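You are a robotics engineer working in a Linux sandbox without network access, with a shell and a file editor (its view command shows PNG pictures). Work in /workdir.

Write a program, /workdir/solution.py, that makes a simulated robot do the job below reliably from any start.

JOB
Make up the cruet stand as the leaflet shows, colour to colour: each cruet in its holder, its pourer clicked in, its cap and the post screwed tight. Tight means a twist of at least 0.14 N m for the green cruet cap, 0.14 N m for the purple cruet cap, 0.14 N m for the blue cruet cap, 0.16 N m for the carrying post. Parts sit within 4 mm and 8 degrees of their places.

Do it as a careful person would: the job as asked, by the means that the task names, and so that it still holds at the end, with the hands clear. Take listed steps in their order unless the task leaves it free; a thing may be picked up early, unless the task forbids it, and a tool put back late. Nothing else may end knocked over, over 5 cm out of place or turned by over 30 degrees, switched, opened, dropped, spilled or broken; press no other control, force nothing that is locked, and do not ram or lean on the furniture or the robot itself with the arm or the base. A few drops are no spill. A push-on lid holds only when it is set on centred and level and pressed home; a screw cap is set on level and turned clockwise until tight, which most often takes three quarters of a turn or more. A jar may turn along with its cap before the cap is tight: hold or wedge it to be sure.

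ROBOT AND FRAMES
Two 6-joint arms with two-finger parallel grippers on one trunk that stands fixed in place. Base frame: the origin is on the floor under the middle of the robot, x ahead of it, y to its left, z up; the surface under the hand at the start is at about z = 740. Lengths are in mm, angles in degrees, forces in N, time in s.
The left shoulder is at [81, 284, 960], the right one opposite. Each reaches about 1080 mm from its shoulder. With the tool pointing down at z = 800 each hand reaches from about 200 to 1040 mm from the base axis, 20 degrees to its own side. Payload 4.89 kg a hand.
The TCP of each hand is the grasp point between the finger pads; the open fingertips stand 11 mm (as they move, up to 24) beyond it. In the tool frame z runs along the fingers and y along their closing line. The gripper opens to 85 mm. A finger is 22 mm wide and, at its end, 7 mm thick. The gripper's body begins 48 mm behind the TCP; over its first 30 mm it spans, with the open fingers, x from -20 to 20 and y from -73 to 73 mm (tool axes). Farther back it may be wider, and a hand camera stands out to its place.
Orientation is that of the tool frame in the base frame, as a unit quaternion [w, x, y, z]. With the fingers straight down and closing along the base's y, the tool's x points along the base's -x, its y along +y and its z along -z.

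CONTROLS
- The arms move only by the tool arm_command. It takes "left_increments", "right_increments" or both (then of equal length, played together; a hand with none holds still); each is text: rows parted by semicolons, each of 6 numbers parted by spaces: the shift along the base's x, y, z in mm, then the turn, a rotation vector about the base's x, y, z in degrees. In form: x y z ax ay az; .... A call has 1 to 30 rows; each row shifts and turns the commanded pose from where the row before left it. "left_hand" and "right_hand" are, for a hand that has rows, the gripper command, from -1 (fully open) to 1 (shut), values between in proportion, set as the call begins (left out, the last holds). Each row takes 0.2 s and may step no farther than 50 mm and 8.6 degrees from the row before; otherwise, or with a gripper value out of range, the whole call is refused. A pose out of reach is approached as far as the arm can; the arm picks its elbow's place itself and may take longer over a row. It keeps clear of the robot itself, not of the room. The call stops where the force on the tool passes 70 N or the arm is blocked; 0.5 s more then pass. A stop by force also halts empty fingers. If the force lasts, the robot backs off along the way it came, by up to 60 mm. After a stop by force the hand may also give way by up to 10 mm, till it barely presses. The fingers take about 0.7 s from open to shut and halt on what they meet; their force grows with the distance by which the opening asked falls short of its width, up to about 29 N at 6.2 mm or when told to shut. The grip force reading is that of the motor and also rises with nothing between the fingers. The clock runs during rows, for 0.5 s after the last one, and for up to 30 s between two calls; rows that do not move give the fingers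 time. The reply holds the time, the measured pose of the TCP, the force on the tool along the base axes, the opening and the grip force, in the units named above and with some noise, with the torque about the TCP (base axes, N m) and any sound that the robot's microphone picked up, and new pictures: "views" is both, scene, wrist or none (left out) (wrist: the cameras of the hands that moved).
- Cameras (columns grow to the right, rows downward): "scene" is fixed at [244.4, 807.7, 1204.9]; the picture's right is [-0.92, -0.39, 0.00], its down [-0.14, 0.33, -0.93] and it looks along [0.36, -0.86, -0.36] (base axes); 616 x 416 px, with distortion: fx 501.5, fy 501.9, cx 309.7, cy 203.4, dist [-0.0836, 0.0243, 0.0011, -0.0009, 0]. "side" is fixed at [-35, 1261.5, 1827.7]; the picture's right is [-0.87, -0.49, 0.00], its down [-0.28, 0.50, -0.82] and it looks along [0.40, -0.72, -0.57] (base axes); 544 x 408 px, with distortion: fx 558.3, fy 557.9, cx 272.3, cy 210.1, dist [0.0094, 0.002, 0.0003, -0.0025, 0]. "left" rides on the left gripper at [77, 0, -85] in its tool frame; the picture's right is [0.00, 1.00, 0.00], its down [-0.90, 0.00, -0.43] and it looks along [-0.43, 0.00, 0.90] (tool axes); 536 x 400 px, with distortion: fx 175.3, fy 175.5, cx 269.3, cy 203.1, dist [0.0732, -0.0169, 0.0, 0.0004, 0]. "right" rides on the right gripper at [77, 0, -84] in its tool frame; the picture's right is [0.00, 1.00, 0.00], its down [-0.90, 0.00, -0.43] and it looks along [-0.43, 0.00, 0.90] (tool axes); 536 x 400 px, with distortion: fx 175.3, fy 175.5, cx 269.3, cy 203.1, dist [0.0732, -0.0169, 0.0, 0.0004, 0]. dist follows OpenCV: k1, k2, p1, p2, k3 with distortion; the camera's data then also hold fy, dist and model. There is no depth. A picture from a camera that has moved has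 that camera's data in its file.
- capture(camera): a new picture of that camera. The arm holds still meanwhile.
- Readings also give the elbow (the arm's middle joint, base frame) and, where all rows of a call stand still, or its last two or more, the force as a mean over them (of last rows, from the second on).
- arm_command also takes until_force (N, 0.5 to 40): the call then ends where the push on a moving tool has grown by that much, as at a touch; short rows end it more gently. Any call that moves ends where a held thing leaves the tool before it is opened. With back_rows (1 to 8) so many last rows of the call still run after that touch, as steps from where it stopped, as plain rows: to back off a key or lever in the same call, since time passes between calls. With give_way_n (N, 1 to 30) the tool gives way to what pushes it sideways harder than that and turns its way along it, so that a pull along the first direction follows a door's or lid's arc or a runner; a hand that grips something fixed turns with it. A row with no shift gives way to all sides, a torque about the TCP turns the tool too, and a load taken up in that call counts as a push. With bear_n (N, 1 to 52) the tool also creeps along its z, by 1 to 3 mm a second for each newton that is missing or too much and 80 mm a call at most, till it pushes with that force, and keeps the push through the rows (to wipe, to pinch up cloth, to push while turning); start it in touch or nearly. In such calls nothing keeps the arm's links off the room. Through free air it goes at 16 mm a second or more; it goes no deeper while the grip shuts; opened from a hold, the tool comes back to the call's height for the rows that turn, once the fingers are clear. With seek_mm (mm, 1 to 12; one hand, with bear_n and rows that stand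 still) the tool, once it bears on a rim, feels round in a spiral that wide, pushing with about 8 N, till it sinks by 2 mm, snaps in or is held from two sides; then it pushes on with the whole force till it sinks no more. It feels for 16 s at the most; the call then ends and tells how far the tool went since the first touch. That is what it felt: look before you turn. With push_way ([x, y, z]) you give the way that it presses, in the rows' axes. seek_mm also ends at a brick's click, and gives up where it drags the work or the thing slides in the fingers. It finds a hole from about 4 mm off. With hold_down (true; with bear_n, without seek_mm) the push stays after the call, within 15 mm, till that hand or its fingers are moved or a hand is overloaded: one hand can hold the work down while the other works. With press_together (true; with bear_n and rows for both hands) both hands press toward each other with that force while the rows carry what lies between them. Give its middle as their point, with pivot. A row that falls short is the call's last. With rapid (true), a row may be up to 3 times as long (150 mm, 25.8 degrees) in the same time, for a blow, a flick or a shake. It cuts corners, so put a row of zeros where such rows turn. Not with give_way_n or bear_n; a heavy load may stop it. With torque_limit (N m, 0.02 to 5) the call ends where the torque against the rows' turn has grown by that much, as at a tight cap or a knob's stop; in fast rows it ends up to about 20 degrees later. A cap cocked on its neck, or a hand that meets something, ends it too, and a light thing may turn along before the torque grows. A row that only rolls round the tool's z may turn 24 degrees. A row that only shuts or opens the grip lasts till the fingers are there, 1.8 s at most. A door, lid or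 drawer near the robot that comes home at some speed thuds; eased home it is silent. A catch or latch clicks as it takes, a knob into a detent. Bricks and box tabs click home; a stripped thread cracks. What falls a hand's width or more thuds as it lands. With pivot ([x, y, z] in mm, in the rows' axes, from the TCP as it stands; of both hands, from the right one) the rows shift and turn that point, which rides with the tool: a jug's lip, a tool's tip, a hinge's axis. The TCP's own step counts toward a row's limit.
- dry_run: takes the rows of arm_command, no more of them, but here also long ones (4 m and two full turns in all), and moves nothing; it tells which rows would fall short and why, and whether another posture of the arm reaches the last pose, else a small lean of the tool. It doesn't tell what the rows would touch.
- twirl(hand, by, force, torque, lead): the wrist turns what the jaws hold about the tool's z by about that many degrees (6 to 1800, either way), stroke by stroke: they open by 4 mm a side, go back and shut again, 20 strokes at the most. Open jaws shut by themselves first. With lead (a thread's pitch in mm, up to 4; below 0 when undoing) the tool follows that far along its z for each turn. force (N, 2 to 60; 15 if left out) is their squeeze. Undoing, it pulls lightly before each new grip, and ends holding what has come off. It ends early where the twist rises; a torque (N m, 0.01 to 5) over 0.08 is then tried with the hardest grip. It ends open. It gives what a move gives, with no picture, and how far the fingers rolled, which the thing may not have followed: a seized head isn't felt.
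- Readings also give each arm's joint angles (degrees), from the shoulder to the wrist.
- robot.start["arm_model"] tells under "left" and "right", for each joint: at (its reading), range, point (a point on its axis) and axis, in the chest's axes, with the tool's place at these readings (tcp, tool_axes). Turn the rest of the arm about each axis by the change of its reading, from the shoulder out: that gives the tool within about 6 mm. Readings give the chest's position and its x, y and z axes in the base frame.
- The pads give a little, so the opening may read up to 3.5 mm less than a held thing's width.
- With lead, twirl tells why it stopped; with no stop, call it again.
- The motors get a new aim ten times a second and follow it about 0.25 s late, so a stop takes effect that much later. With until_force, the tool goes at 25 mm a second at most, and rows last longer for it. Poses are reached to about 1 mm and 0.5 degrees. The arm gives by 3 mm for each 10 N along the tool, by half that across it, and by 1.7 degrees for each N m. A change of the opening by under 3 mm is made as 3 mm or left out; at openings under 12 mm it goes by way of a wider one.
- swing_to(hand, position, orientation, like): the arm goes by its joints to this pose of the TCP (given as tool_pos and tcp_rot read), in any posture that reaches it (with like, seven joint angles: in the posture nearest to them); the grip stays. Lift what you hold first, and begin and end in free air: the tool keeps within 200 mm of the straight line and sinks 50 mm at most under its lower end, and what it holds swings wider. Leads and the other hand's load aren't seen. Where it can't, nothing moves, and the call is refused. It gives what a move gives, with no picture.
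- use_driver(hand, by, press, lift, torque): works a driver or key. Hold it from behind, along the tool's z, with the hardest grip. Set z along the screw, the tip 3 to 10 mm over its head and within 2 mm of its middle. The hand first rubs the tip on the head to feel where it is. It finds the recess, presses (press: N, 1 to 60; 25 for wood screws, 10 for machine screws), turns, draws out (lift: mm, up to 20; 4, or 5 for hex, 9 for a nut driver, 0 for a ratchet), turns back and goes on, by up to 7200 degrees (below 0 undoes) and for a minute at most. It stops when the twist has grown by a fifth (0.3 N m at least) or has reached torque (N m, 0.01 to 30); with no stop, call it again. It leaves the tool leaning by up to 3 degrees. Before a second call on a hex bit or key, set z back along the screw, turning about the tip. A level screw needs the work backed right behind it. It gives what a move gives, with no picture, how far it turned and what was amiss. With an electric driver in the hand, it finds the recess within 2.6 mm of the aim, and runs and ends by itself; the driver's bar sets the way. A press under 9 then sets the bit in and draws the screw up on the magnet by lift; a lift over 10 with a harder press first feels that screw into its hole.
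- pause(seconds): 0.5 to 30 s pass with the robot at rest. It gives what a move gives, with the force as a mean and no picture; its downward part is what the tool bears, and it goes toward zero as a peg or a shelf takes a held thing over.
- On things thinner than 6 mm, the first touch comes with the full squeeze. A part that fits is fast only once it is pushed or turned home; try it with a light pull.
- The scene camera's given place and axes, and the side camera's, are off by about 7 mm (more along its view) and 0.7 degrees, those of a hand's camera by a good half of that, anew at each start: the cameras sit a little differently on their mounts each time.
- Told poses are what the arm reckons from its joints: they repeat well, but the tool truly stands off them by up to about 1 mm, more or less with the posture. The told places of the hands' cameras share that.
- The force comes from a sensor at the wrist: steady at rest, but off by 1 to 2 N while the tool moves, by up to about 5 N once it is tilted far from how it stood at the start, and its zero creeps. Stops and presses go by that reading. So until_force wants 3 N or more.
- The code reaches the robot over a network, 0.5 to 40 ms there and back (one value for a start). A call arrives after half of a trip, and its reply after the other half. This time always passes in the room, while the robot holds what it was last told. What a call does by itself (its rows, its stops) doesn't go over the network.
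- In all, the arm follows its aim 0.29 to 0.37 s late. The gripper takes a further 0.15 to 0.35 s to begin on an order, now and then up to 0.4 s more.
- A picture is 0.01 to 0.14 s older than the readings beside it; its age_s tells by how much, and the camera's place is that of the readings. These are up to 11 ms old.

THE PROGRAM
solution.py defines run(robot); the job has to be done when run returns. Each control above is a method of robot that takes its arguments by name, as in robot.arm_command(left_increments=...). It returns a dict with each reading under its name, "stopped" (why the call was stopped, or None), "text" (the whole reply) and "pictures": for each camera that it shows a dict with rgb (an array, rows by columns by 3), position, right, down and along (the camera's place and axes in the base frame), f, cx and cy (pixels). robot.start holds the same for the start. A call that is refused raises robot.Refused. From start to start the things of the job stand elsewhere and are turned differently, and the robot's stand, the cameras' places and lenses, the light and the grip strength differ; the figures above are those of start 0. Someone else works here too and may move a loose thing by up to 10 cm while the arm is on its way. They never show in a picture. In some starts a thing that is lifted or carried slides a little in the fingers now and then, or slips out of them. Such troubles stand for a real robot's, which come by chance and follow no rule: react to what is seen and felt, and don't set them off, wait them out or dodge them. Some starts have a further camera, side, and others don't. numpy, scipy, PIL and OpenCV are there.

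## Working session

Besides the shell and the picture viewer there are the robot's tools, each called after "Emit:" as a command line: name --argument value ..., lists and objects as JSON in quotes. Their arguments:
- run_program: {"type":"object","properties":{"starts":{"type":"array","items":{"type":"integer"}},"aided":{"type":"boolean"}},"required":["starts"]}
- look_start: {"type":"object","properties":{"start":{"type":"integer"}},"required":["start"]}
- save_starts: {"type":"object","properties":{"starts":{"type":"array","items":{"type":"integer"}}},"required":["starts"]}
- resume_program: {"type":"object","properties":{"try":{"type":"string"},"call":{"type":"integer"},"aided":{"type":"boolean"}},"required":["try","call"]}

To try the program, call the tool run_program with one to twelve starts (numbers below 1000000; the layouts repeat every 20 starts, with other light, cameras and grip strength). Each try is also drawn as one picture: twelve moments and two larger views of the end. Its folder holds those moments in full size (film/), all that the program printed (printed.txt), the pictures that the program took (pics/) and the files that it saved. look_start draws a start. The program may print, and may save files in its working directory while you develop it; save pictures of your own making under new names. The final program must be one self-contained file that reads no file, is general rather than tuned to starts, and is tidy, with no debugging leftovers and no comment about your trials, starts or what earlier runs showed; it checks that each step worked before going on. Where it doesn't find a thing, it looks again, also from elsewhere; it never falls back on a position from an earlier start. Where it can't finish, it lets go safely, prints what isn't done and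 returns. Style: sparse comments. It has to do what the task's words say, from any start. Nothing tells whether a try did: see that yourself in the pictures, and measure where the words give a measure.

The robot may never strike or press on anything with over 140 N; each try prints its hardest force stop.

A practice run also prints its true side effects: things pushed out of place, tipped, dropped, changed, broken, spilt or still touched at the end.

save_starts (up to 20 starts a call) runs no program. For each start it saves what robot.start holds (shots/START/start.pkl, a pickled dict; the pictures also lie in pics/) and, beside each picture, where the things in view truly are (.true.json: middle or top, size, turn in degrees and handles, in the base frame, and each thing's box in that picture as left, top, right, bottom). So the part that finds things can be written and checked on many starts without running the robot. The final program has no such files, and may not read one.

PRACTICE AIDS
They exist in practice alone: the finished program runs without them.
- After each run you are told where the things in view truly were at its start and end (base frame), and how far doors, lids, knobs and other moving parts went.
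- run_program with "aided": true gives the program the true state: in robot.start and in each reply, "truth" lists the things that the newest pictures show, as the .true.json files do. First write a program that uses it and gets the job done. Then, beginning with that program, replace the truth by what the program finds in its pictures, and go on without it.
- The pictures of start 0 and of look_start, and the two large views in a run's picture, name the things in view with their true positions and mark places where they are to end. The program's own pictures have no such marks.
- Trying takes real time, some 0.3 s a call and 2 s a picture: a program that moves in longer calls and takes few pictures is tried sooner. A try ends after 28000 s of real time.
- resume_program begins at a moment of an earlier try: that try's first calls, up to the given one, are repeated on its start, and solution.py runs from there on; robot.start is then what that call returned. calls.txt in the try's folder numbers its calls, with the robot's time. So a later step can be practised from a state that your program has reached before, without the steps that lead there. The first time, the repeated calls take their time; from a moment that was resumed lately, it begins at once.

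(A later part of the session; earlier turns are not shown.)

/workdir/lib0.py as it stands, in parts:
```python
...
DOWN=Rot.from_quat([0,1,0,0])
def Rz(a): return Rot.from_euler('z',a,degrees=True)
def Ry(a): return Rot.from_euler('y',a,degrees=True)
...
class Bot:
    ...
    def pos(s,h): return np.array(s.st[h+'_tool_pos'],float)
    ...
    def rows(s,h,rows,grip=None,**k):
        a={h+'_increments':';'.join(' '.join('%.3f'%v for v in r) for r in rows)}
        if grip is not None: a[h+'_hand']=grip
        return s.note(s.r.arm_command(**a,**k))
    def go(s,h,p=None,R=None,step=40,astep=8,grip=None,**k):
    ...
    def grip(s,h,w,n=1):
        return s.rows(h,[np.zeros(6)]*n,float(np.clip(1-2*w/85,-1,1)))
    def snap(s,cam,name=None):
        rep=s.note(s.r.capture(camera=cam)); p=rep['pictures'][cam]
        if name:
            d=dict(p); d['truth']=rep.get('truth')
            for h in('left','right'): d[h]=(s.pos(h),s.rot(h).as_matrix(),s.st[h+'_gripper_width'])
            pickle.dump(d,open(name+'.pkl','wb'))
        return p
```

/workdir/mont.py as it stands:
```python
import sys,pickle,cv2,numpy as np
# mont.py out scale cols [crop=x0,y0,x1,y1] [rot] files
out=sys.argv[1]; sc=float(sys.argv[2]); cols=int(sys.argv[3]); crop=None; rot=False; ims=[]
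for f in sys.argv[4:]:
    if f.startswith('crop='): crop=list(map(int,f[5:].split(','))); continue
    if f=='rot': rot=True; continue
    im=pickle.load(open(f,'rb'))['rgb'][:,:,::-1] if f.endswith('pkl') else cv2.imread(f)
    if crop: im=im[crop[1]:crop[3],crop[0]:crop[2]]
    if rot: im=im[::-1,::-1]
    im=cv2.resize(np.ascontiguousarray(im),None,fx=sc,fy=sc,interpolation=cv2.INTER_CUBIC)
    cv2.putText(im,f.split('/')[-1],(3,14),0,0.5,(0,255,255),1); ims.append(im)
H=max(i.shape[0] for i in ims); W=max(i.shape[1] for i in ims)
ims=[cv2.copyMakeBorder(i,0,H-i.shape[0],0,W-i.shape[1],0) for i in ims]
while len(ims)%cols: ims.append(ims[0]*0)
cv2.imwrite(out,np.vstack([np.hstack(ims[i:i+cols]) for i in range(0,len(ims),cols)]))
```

View /workdir/v/a.png

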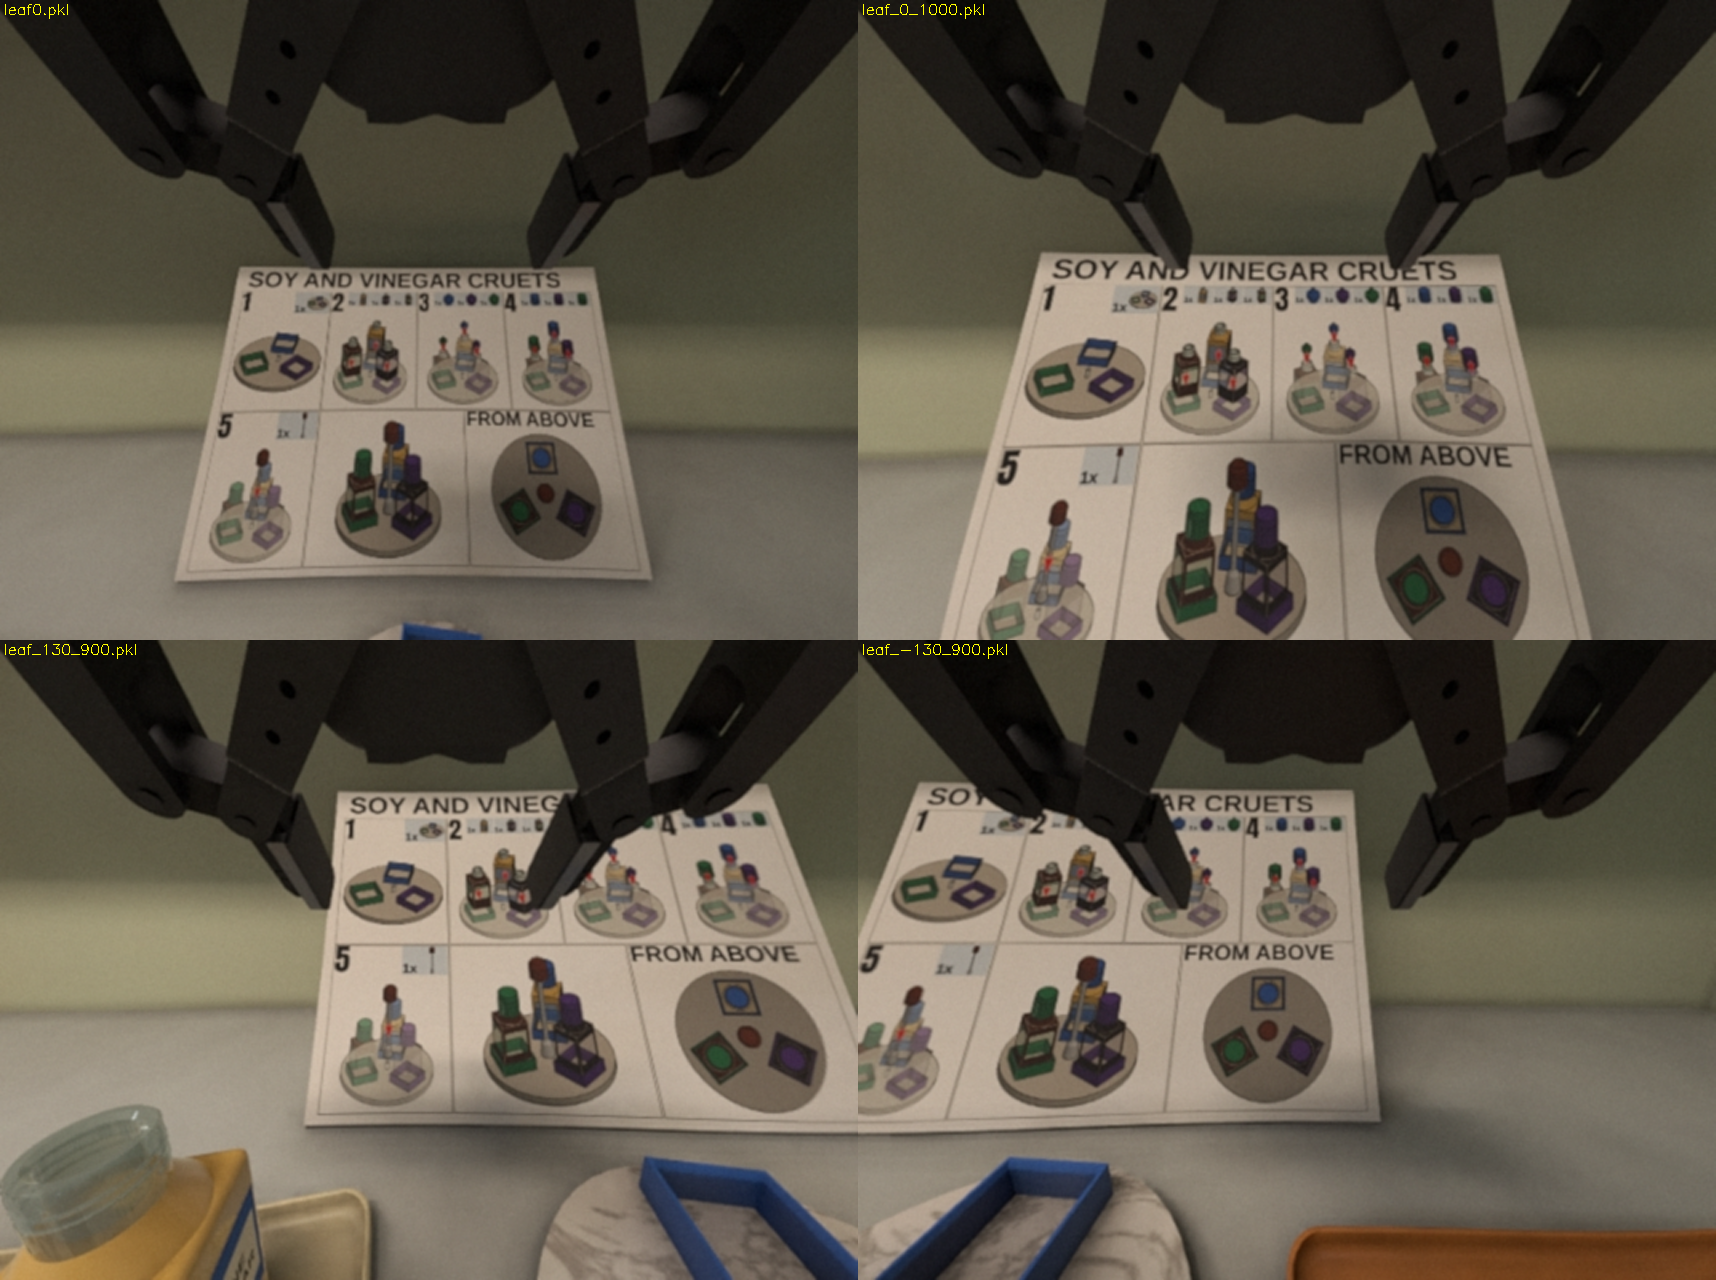

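View /workdir/v/b.png

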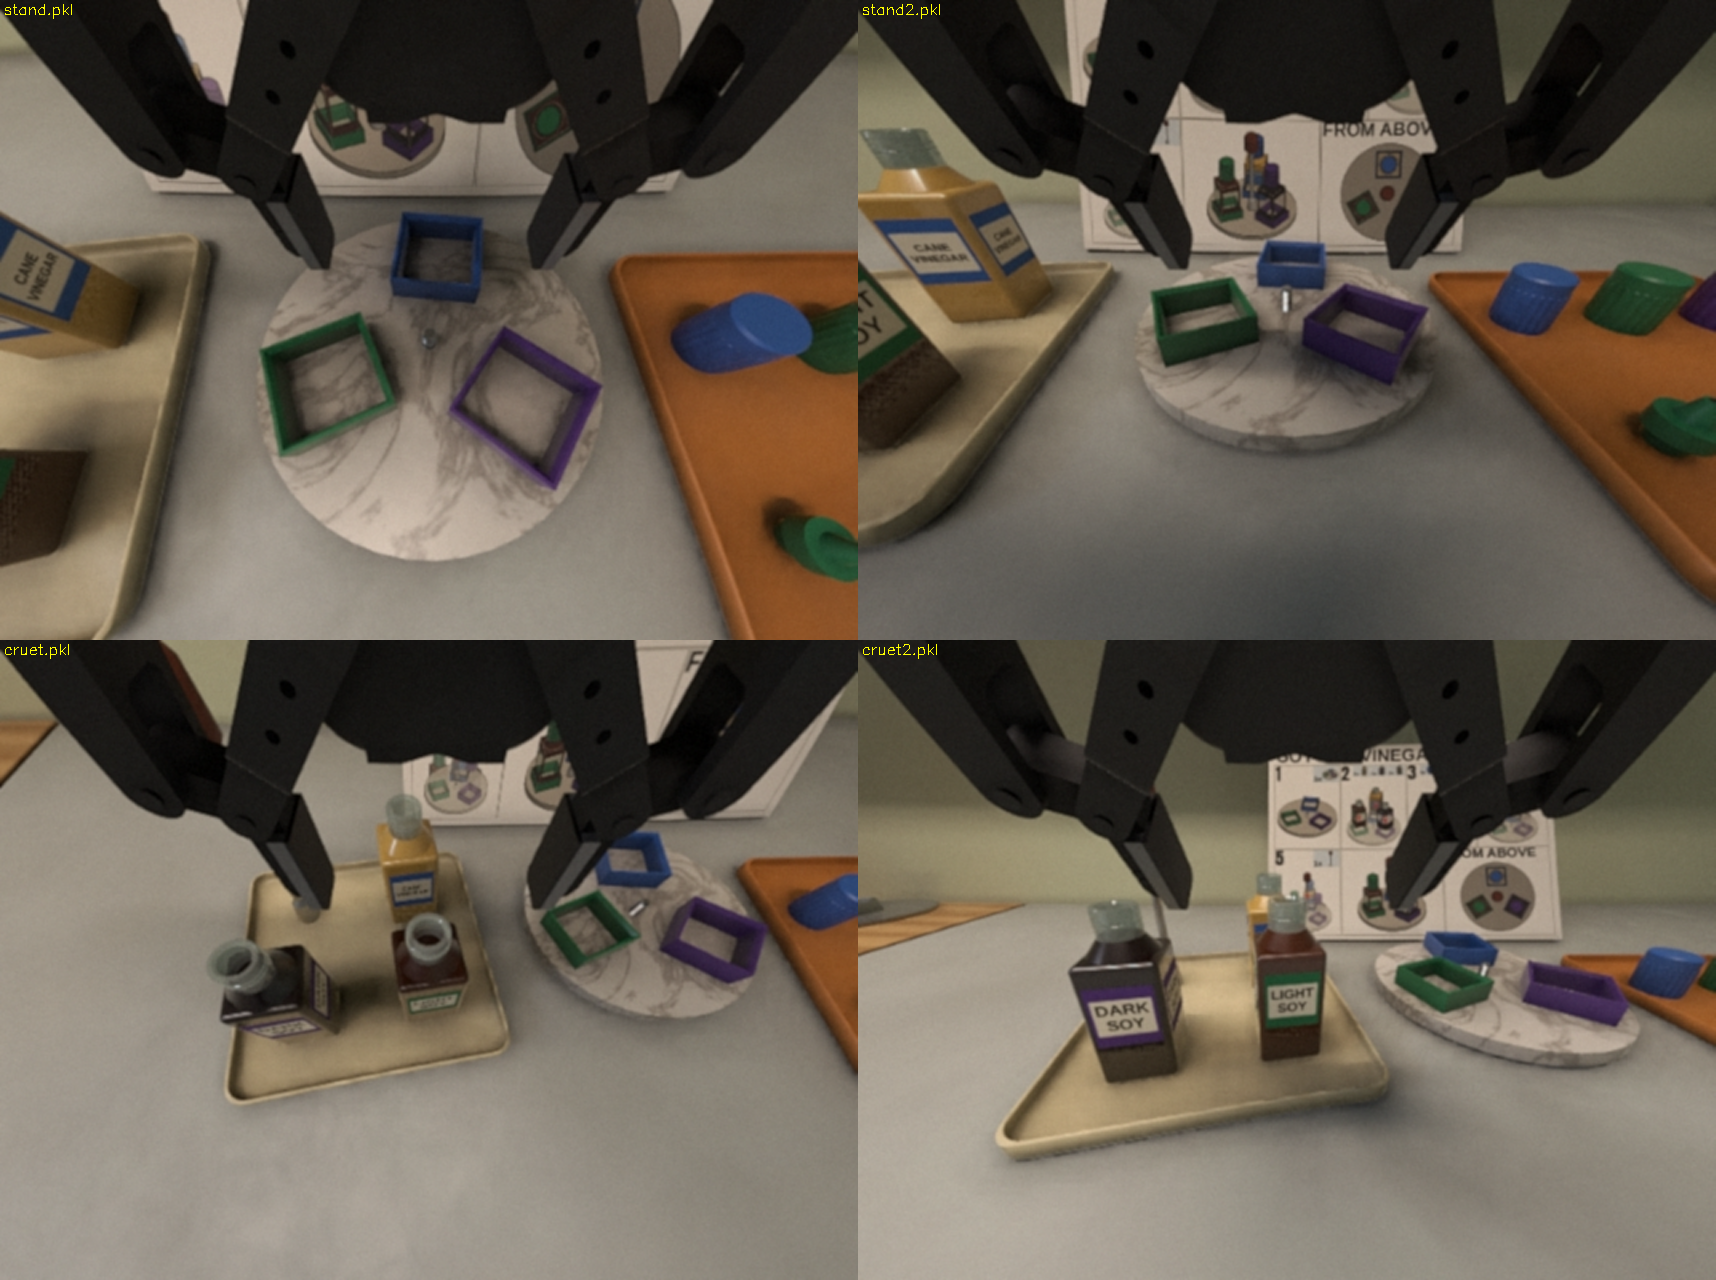

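View /workdir/v/c.png

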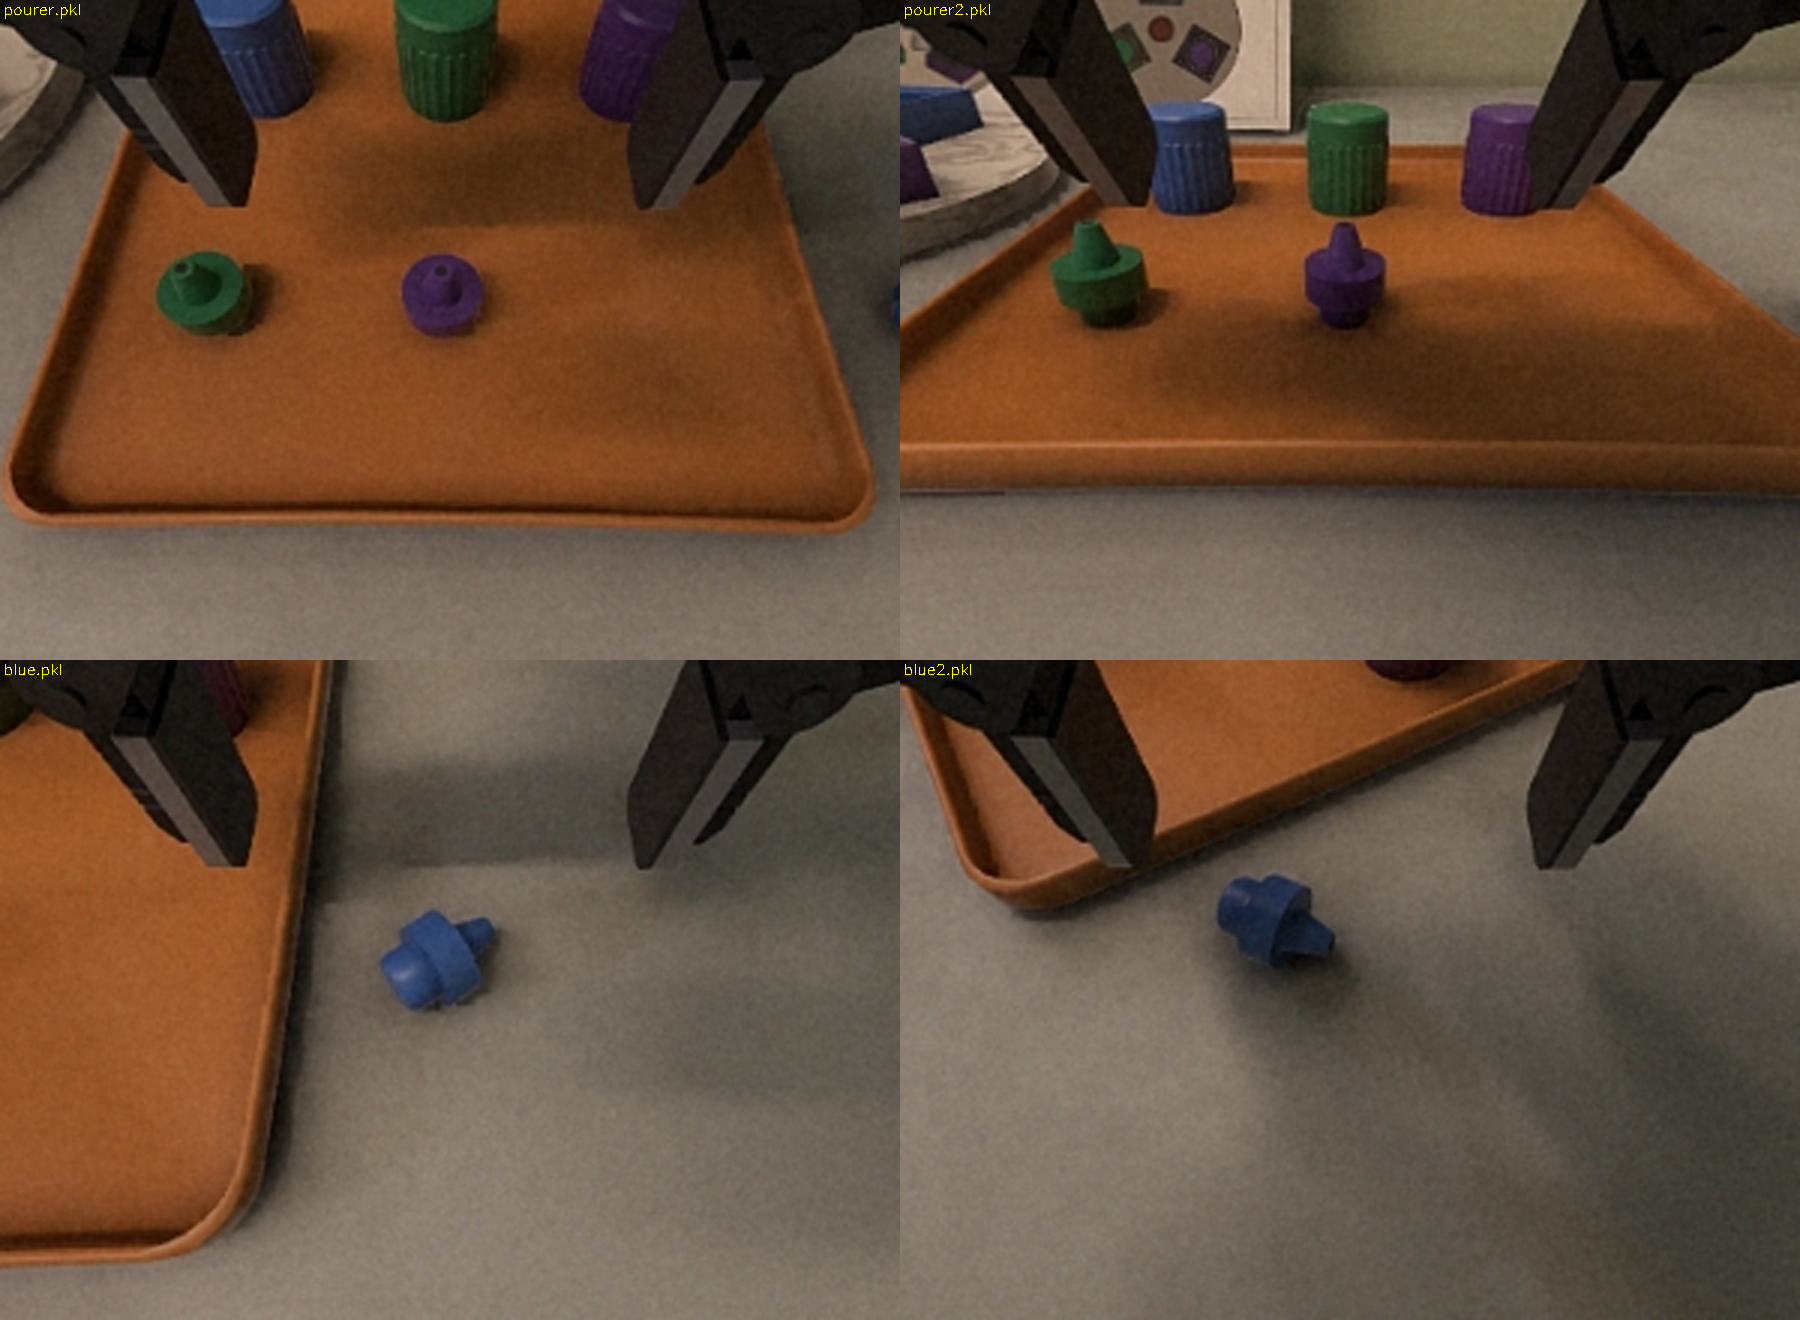

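```bash
cd /workdir; cat > e2.py <<'E'
def view(b,h,target,dist,yaw,tilt,name,off=0):
    R=Rz(yaw)*Ry(-tilt)*DOWN
    # camera axis through target
    cam=np.array([77,0,-85.]); al=np.array([-0.43,0,0.903]); al=Rot.from_euler('y',off,degrees=True).apply(al)
    p=np.array(target,float)-R.apply(cam+al*dist)
    b.go(h,p,R); b.rows(h,[np.zeros(6)]*2); b.snap(h,name)
    print(name,p.round(1),b.pos(h),b.st[h+'_joint angles'])
def run(robot):
    b=Bot(robot)
    T=b.truth
    st=np.array(T['cruet stand']['centre']); 
    b.go('right',[500,-400,1050],DOWN)
    b.go('left',[st[0],st[1],1050],DOWN)
    for i,(d,yaw,tilt) in enumerate([(300,0,0),(180,0,0),(160,0,-15),(180,-60,0),(180,-120,0),(250,-140,-10),(250,0,20),(250,60,0),(300,120,0)]):
        view(b,'left',st,d,yaw,tilt,'Ls%d'%i,off=10)
    b.go('left',[st[0]-50,st[1]+50,1050],Rz(40)*DOWN)
    c=np.array(T['light soy cruet']['centre'])
    b.go('left',[c[0]-50,c[1],1000],DOWN)
    for i,(d,yaw,tilt) in enumerate([(220,9,0),(200,9,25),(180,9,45),(180,54,35),(200,90,25)]):
        view(b,'left',c+[0,0,20],d,yaw,tilt,'Lc%d'%i,off=10)
    b.go('left',[c[0]-50,c[1],1050],DOWN)
    c=np.array(T['carrying post']['centre'])
    for i,(d,yaw,tilt) in enumerate([(300,0,0),(260,-45,25),(220,-80,45)]):
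        view(b,'left',c+[0,0,20],d,yaw,tilt,'Lp%d'%i,off=10)
    b.go('left',[c[0]-100,c[1]+50,1080],DOWN)
    b.go('right',[st[0],st[1]-100,1050],DOWN)
    for i,(d,yaw,tilt) in enumerate([(300,0,0),(180,0,0),(160,0,-15),(180,60,0),(180,120,0),(250,140,-10),(250,0,20),(250,-60,0),(300,-120,0)]):
        view(b,'right',st,d,yaw,tilt,'Rs%d'%i,off=10)
    c=np.array(T['purple pourer']['centre'])
    b.go('right',[c[0],c[1],950],DOWN)
    for i,(d,yaw,tilt) in enumerate([(150,0,0),(150,0,20),(140,60,20),(150,-60,0)]):
        view(b,'right',c,d,yaw,tilt,'Rp%d'%i,off=15)
    c=np.array(T['blue pourer']['centre'])
    b.go('right',[c[0],c[1],900],DOWN)
    for i,(d,yaw,tilt) in enumerate([(135,36,0),(130,36,-10),(135,-54,0),(135,100,0)]):
        view(b,'right',c,d,yaw,tilt,'Rb%d'%i,off=20)
    b.go('right',[c[0],c[1],1000],DOWN)
    # look at the right gripper with the left camera
    b.go('right',[500,-100,950],DOWN)
    b.go('left',[500,200,1000],Rz(-90)*DOWN)
    view(b,'left',[500,-100,1010],260,-90,55,'G0',off=10)
    b.grip('right',23,3); b.snap('left','G1'); b.snap('right','F23')
    b.go('right',None,Rz(90)*DOWN); b.grip('right',23,3); b.snap('left','G2')
    b.grip('right',45,3); b.snap('left','G3'); b.snap('right','F45')
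    b.grip('right',85,3); b.snap('left','G4'); b.snap('right','F85')
    b.grip('right',0,5); b.snap('left','G5'); b.snap('right','F0')
    b.go('right',None,Rz(-90)*DOWN); b.grip('right',34,3); b.snap('left','G6')
    # does a call start from the commanded or the measured pose?
    for i in range(4):
        b.rows('right',[[40,0,0,0,0,0]]); print(b.pos('right'))
        b.rows('right',[[-40,0,0,0,0,0]]); print(b.pos('right'))
    print(b.last.keys())
E
cat lib0.py e2.py > solution.py
```

```text
(no output)
```

Emit:
run_program --starts '[0]' --aided true

```text
start 0: the program ran to its end; ended at 167 s after 143 calls; force stops 0; side effects: none; picture: runs/003_start0/film.png
truly, at the start (base frame, mm): cruet stand middle [647.0, 73.0, 758.0], turned -96.0 degrees; light soy cruet middle [569.0, 269.0, 800.0], turned -81.0 degrees; dark soy cruet middle [553.0, 368.0, 800.0], turned -81.0 degrees; vinegar cruet middle [668.0, 286.0, 800.0], turned -81.0 degrees; green pourer middle [555.0, -97.0, 758.0], turned 90.0 degrees; green cruet cap middle [650.0, -165.0, 764.0], turned 90.0 degrees; purple pourer middle [555.0, -165.0, 758.0], turned 90.0 degrees; purple cruet cap middle [650.0, -233.0, 764.0], turned 90.0 degrees; blue pourer middle [559.0, -314.0, 751.0], turned 126.0 degrees; blue cruet cap middle [650.0, -97.0, 764.0], turned 90.0 degrees; carrying post middle [655.0, 390.0, 839.0], turned 99.0 degrees; cream tray middle [610.0, 327.0, 752.0], turned -81.0 degrees; orange tray middle [605.0, -165.0, 747.0], turned -90.0 degrees
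truly, at the end (base frame, mm): cruet stand middle [647.0, 73.0, 758.0], turned -96.0 degrees; light soy cruet middle [569.0, 269.0, 800.0], turned -81.0 degrees; dark soy cruet middle [553.0, 368.0, 800.0], turned -81.0 degrees; vinegar cruet middle [668.0, 286.0, 800.0], turned -81.0 degrees; green pourer middle [555.0, -97.0, 758.0], turned 90.0 degrees; green cruet cap middle [650.0, -165.0, 764.0], turned 90.0 degrees; purple pourer middle [555.0, -165.0, 758.0], turned 90.0 degrees; purple cruet cap middle [650.0, -233.0, 764.0], turned 90.0 degrees; blue pourer middle [559.0, -314.0, 751.0], turned 126.0 degrees; blue cruet cap middle [650.0, -97.0, 764.0], turned 90.0 degrees; carrying post middle [655.0, 390.0, 839.0], turned 99.0 degrees; orange tray middle [605.0, -165.0, 747.0], turned -90.0 degrees; leaflet middle [880.0, 85.0, 873.0], turned -90.0 degrees
Lp0 [ 652.   390.  1063.2] [ 652.1  390.9 1062.9] [-10.3, 12.6, 0.0, 87.6, 100.0, 90.0, -10.5]
Lp1 [ 610.4  434.6 1012.3] [ 610.3  433.6 1013.2] [-26.2, 1.7, 0.0, 113.7, 124.2, 66.4, -69.3]
Lp2 [641.6 465.7 961.8] [640.8 466.6 961.4] [-34.4, 19.6, 0.0, 99.3, 96.1, 50.0, -122.8]
Rs0 [644.   73.  962.2] [643.9  72.7 962.3] [30.0, 39.3, 0.0, 63.1, 102.5, 90.0, 30.1]
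Rs1 [676.   73.  846.5] [675.9  73.2 847.1] [28.9, 48.3, 0.0, 64.9, 113.2, 90.0, 28.5]
Rs2 [698.1  73.  816. ] [698.3  72.3 815.5] [26.0, 60.3, 0.0, 44.2, 90.9, 83.2, 25.2]
Rs3 [661.5  98.1 846.5] [661.4  98.9 846.5] [31.0, 48.9, 0.0, 63.9, 113.0, 89.8, -28.8]
Rs4 [632.5  98.1 846.5] [632.6  98.1 846.6] [32.1, 45.9, 0.0, 69.4, 115.4, 90.0, -87.7]
Rs5 [618.5  97.  909.8] [618.6  96.6 910. ] [35.7, 40.8, 0.0, 69.7, 113.0, 99.6, -104.9]
Rs6 [603.4  73.  908.1] [603.9  73.  907.7] [35.4, 33.3, 0.0, 88.9, 139.0, 101.3, 33.7]
Rs7 [652.2  64.1 914. ] [651.8  64.2 914.4] [29.2, 41.3, 0.0, 67.0, 108.3, 89.9, 89.2]
Rs8 [648.5  75.6 962.2] [649.2  75.3 962.6] [29.9, 40.1, 0.0, 61.7, 101.9, 89.7, 149.8]
Rp0 [ 604.8 -165.   820.5] [ 604.5 -165.3  820.6] [12.2, 28.5, 0.0, 105.1, 133.6, 90.0, 12.3]
Rp1 [ 580.4 -165.   833.8] [ 580.7 -164.8  833.6] [15.0, 23.6, 0.0, 121.3, 164.2, 95.2, 14.2]
Rp2 [ 570.2 -138.6  825.2] [ 570.4 -138.2  825.4] [9.0, 23.7, 0.0, 120.6, 157.0, 74.6, -49.3]
Rp3 [ 579.9 -208.1  820.5] [ 580.  -208.7  820.2] [8.4, 24.4, 0.0, 112.2, 136.7, 90.2, 68.4]
Rb0 [ 610.9 -276.3  800.4] [ 611.1 -276.1  800.5] [1.0, 27.4, 0.0, 111.4, 138.7, 90.1, -34.8]
Rb1 [ 616.7 -272.1  783.5] [ 617.3 -272.4  783.4] [3.6, 32.7, 0.0, 103.1, 127.2, 95.2, -32.3]
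Rb2 [ 596.7 -365.9  800.4] [ 597.2 -365.6  799.7] [-8.6, 24.6, 0.0, 116.3, 140.6, 89.9, 45.3]
Rb3 [ 547.9 -250.8  800.4] [ 547.1 -251.8  800.4] [3.9, 22.1, 0.0, 120.3, 142.1, 89.8, -96.1]
G0 [ 500.    31.3 1111.3] [ 499.2   31.5 1111.1] [7.1, -0.1, 0.0, 113.1, 123.3, 35.5, -77.6]
[528.8 -95.4 949.4]
[488.8 -95.3 949.2]
[528.9 -95.3 949.3]
[488.7 -95.6 950.4]
[528.7 -96.  949.4]
[488.8 -96.  950. ]
[529.1 -95.6 949.7]
[488.9 -95.6 949.9]
dict_keys(['stopped', 'text', 'time_s', 'left_tool_pos', 'left_tcp_rot', 'left_force', 'left_moment', 'left_gripper_width', 'left_grip_force', 'left_joint angles', 'left_elbow', 'right_tool_pos', 'right_tcp_rot', 'right_force', 'right_moment', 'right_gripper_width', 'right_grip_force', 'right_joint angles', 'right_elbow', "right joints allow a turn about the tool's z of", 'chest position', 'chest axes', 'truth', 'pictures'])
```

```bash
cd /workdir; R=runs/003_start0; head -16 $R/printed.txt; python3 -c "
import pickle
for g in 'G0 G1 G2 G3 G4 G5 G6'.split():
    d=pickle.load(open('$R/'+g+'.pkl','rb')); print(g,d['right'][0],d['right'][2],d['right'][1].round(2).tolist())
"; python3 mont.py v/a.png 1.5 3 crop=100,0,440,400 rot $R/G0.pkl $R/G1.pkl $R/G2.pkl $R/G4.pkl $R/G5.pkl $R/G6.pkl; python3 mont.py v/b.png 2 3 crop=120,20,420,300 rot $R/Lc1.pkl $R/Lc2.pkl $R/Lc3.pkl $R/Lp0.pkl $R/Lp1.pkl $R/Lp2.pkl
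```

```text
Ls0 [644.   73.  962.2] [644.4  73.7 961.9] [19.3, 27.6, 0.0, 82.1, 109.7, 90.0, 19.3]
Ls1 [676.   73.  846.5] [675.9  72.7 846.7] [18.5, 37.9, 0.0, 83.9, 121.8, 90.0, 18.5]
Ls2 [698.1  73.  816. ] [697.7  73.1 815.6] [16.4, 48.5, 0.0, 66.7, 100.9, 85.6, 15.8]
Ls3 [661.5  47.9 846.5] [662.1  47.9 847.2] [20.9, 38.0, 0.0, 83.7, 121.7, 90.2, -38.8]
Ls4 [632.5  47.9 846.5] [632.7  47.3 846.1] [21.7, 35.2, 0.0, 88.7, 123.9, 90.0, -98.5]
Ls5 [618.5  49.  909.8] [618.2  49.3 909.9] [25.3, 28.8, 0.0, 90.4, 123.2, 99.0, -114.7]
Ls6 [603.4  73.  908.1] [603.7  72.9 908. ] [23.6, 22.6, 0.0, 106.9, 148.1, 98.0, 22.0]
Ls7 [652.2  81.9 914. ] [652.7  81.3 913.5] [18.4, 30.7, 0.0, 85.0, 115.4, 89.9, 78.5]
Ls8 [648.5  70.4 962.2] [648.7  70.7 962.1] [19.4, 28.2, 0.0, 81.2, 109.5, 89.9, 139.2]
Lc0 [587.1 271.9 947.1] [587.3 271.3 947.1] [1.8, 12.0, 0.0, 106.2, 117.8, 90.4, 11.1]
Lc1 [545.2 265.2 927.7] [545.4 265.9 927.6] [5.3, 4.2, 0.0, 131.2, 160.1, 96.0, 12.8]
Lc2 [527.4 262.4 903.1] [527.4 261.8 903.1] [9.3, 14.8, 0.0, 143.7, 201.9, 102.7, 13.0]
Lc3 [553.1 247.1 909.1] [552.8 247.6 908.8] [19.2, 15.3, 0.0, 121.1, 148.2, 123.4, 69.6]
Lc4 [569.  244.9 927.7] [568.9 245.9 928. ] [15.1, 17.8, 0.0, 103.7, 114.5, 113.9, 106.5]
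Lp0 [ 652.   390.  1063.2] [ 652.1  390.9 1062.9] [-10.3, 12.6, 0.0, 87.6, 100.0, 90.0, -10.5]
Lp1 [ 610.4  434.6 1012.3] [ 610.3  433.6 1013.2] [-26.2, 1.7, 0.0, 113.7, 124.2, 66.4, -69.3]
G0 [500.2 -99.3 949.6] 85.2 [[-1.0, 0.0, -0.0], [0.0, 1.0, 0.0], [0.0, -0.0, -1.0]]
G1 [500.2 -99.3 949.6] 23.2 [[-1.0, 0.0, -0.0], [0.0, 1.0, 0.0], [0.0, -0.0, -1.0]]
G2 [500.1 -99.2 949.7] 23.2 [[0.0, -1.0, 0.0], [-1.0, -0.0, -0.0], [0.0, 0.0, -1.0]]
G3 [500.1 -99.2 949.7] 45.2 [[0.0, -1.0, 0.0], [-1.0, -0.0, -0.0], [0.0, 0.0, -1.0]]
G4 [500.1 -99.2 949.7] 85.2 [[0.0, -1.0, 0.0], [-1.0, -0.0, -0.0], [0.0, 0.0, -1.0]]
G5 [500.1 -99.2 949.7] 0.0 [[0.0, -1.0, 0.0], [-1.0, -0.0, -0.0], [0.0, 0.0, -1.0]]
G6 [499.6 -98.4 949.8] 34.0 [[0.95, 0.3, 0.0], [0.3, -0.95, -0.0], [-0.0, 0.0, -1.0]]
```

View /workdir/v/a.png

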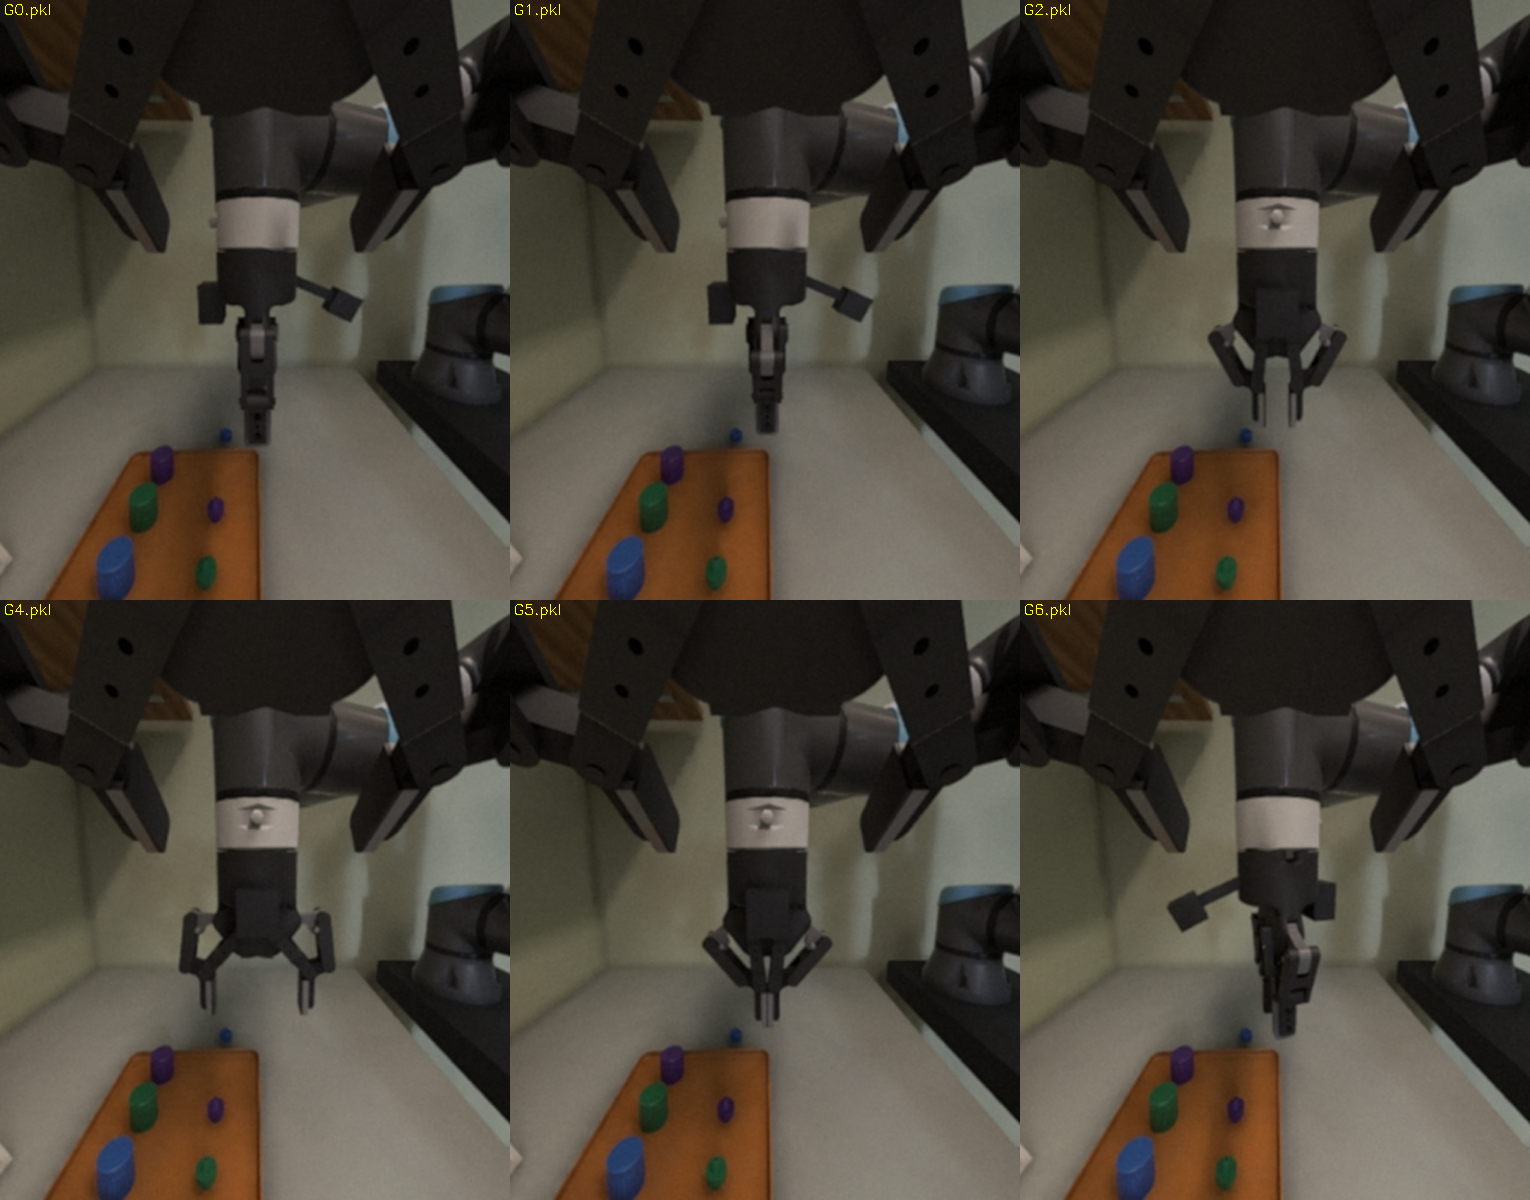

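View /workdir/v/b.png

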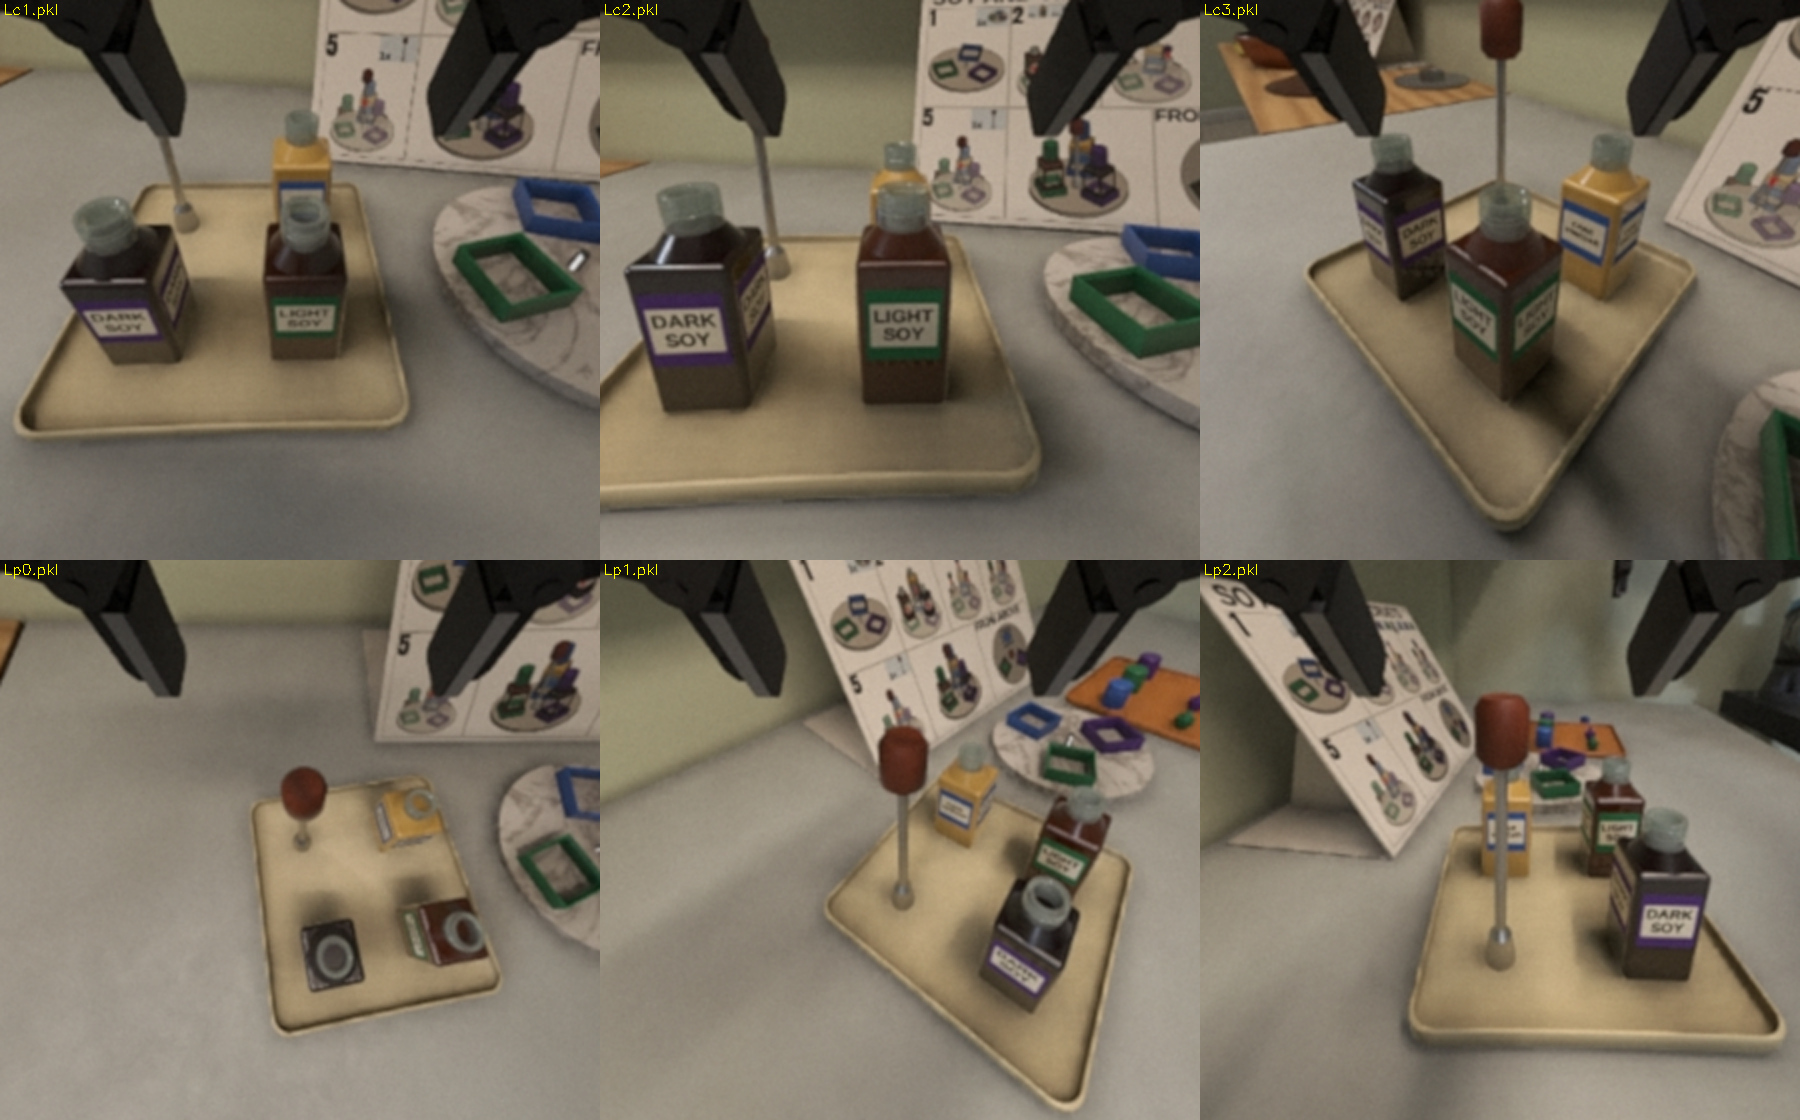

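```bash
cd /workdir; cat > vis0.py <<'E'
import numpy as np, cv2, pickle
from scipy.spatial.transform import Rotation as Rot
from scipy.optimize import least_squares
class View:
    def __init__(s,p,fix=np.zeros(6)):
        s.p=p; s.rgb=p['rgb']; s.R0=np.array([p['right'],p['down'],p['along']],float).T
        u,_,vt=np.linalg.svd(s.R0); s.R0=u@vt
        s.C0=np.array(p['position'],float); s.K=np.array([[p['f'],0,p['cx']],[0,p.get('fy',p['f']),p['cy']],[0,0,1.]]); s.d=np.array(p['dist'],float); s.set(fix)
    def set(s,fix):
        s.C=s.C0+s.R0@fix[:3]; s.R=s.R0@Rot.from_rotvec(fix[3:6],degrees=True).as_matrix()
    def px(s,P):
        q=(np.asarray(P,float)-s.C)@s.R; x=q[...,0]/q[...,2]; y=q[...,1]/q[...,2]; r=x*x+y*y
        k1,k2,p1,p2,k3=s.d; g=1+r*(k1+r*(k2+r*k3))
        return np.stack([s.K[0,0]*(x*g+2*p1*x*y+p2*(r+2*x*x))+s.K[0,2],s.K[1,1]*(y*g+p1*(r+2*y*y)+2*p2*x*y)+s.K[1,2]],-1)
    def ray(s,uv):
        uv=np.asarray(uv,float); n=cv2.undistortPointsIter(uv.reshape(-1,1,2),s.K,s.d,None,None,(3,30,1e-9)).reshape(-1,2)
        return (np.c_[n,np.ones(len(n))]@s.R.T).reshape(uv.shape[:-1]+(3,))
    def on(s,uv,z):
        r=s.ray(uv); return s.C+r*((z-s.C[2])/r[...,2])[...,None]
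def load(f,fix=np.zeros(6)): return View(pickle.load(open(f,'rb')),fix)
def ortho(v,o,ex,ey,w,h,sc):
    X,Y=np.meshgrid((np.arange(int(w*sc))+.5)/sc-w/2,h/2-(np.arange(int(h*sc))+.5)/sc)
    P=np.array(o,float)+X[...,None]*np.array(ex,float)+Y[...,None]*np.array(ey,float)
    uv=v.px(P).astype(np.float32)
    return cv2.remap(v.rgb,uv[...,0],uv[...,1],cv2.INTER_CUBIC)[:,:,::-1].copy()
def grid(im,w,h,sc,step=10):
    im=im.copy(); o=im.copy()
    for x in np.arange(-(w//2//step)*step,w/2,step):
        X=int(round((x+w/2)*sc)); cv2.line(o,(X,0),(X,im.shape[0]),(0,255,255) if x==0 else (255,255,255),1); cv2.putText(im,'%d'%x,(X+1,10),0,0.35,(0,255,255),1)
    for y in np.arange(-(h//2//step)*step,h/2,step):
        Y=int(round((h/2-y)*sc)); cv2.line(o,(0,Y),(im.shape[1],Y),(0,255,255) if y==0 else (255,255,255),1); cv2.putText(im,'%d'%y,(0,Y-1),0,0.35,(0,255,255),1)
    return cv2.addWeighted(im,0.75,o,0.25,0)
E
python3 -c "
from vis0 import *
R='runs/003_start0/'
a=np.radians(-96+90); ex=np.array([np.sin(a),-np.cos(a),0]); ey=np.array([np.cos(a),np.sin(a),0])
ims=[grid(ortho(load(R+n+'.pkl'),[647,73,776],ex,ey,220,220,4),220,220,4) for n in ('Rs2','Rs4')]
cv2.imwrite('v/a.png',np.hstack(ims))
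"
```

```text
Traceback (most recent call last):
  File "<string>", line 5, in <module>
    ims=[grid(ortho(load(R+n+'.pkl'),[647,73,776],ex,ey,220,220,4),220,220,4) for n in ('Rs2','Rs4')]
                    ~~~~^^^^^^^^^^^^
  File "/workdir/vis0.py", line 20, in load
    def load(f,fix=np.zeros(6)): return View(pickle.load(open(f,'rb')),fix)
                                        ~~~~^^^^^^^^^^^^^^^^^^^^^^^^^^^^^^^
  File "/workdir/vis0.py", line 6, in __init__
    s.p=p; s.rgb=p['rgb']; s.R0=np.array([p['right'],p['down'],p['along']],float).T
                                ~~~~~~~~^^^^^^^^^^^^^^^^^^^^^^^^^^^^^^^^^^^^^^^^^
ValueError: setting an array element with a sequence. The requested array has an inhomogeneous shape after 2 dimensions. The detected shape was (3, 3) + inhomogeneous part.
```

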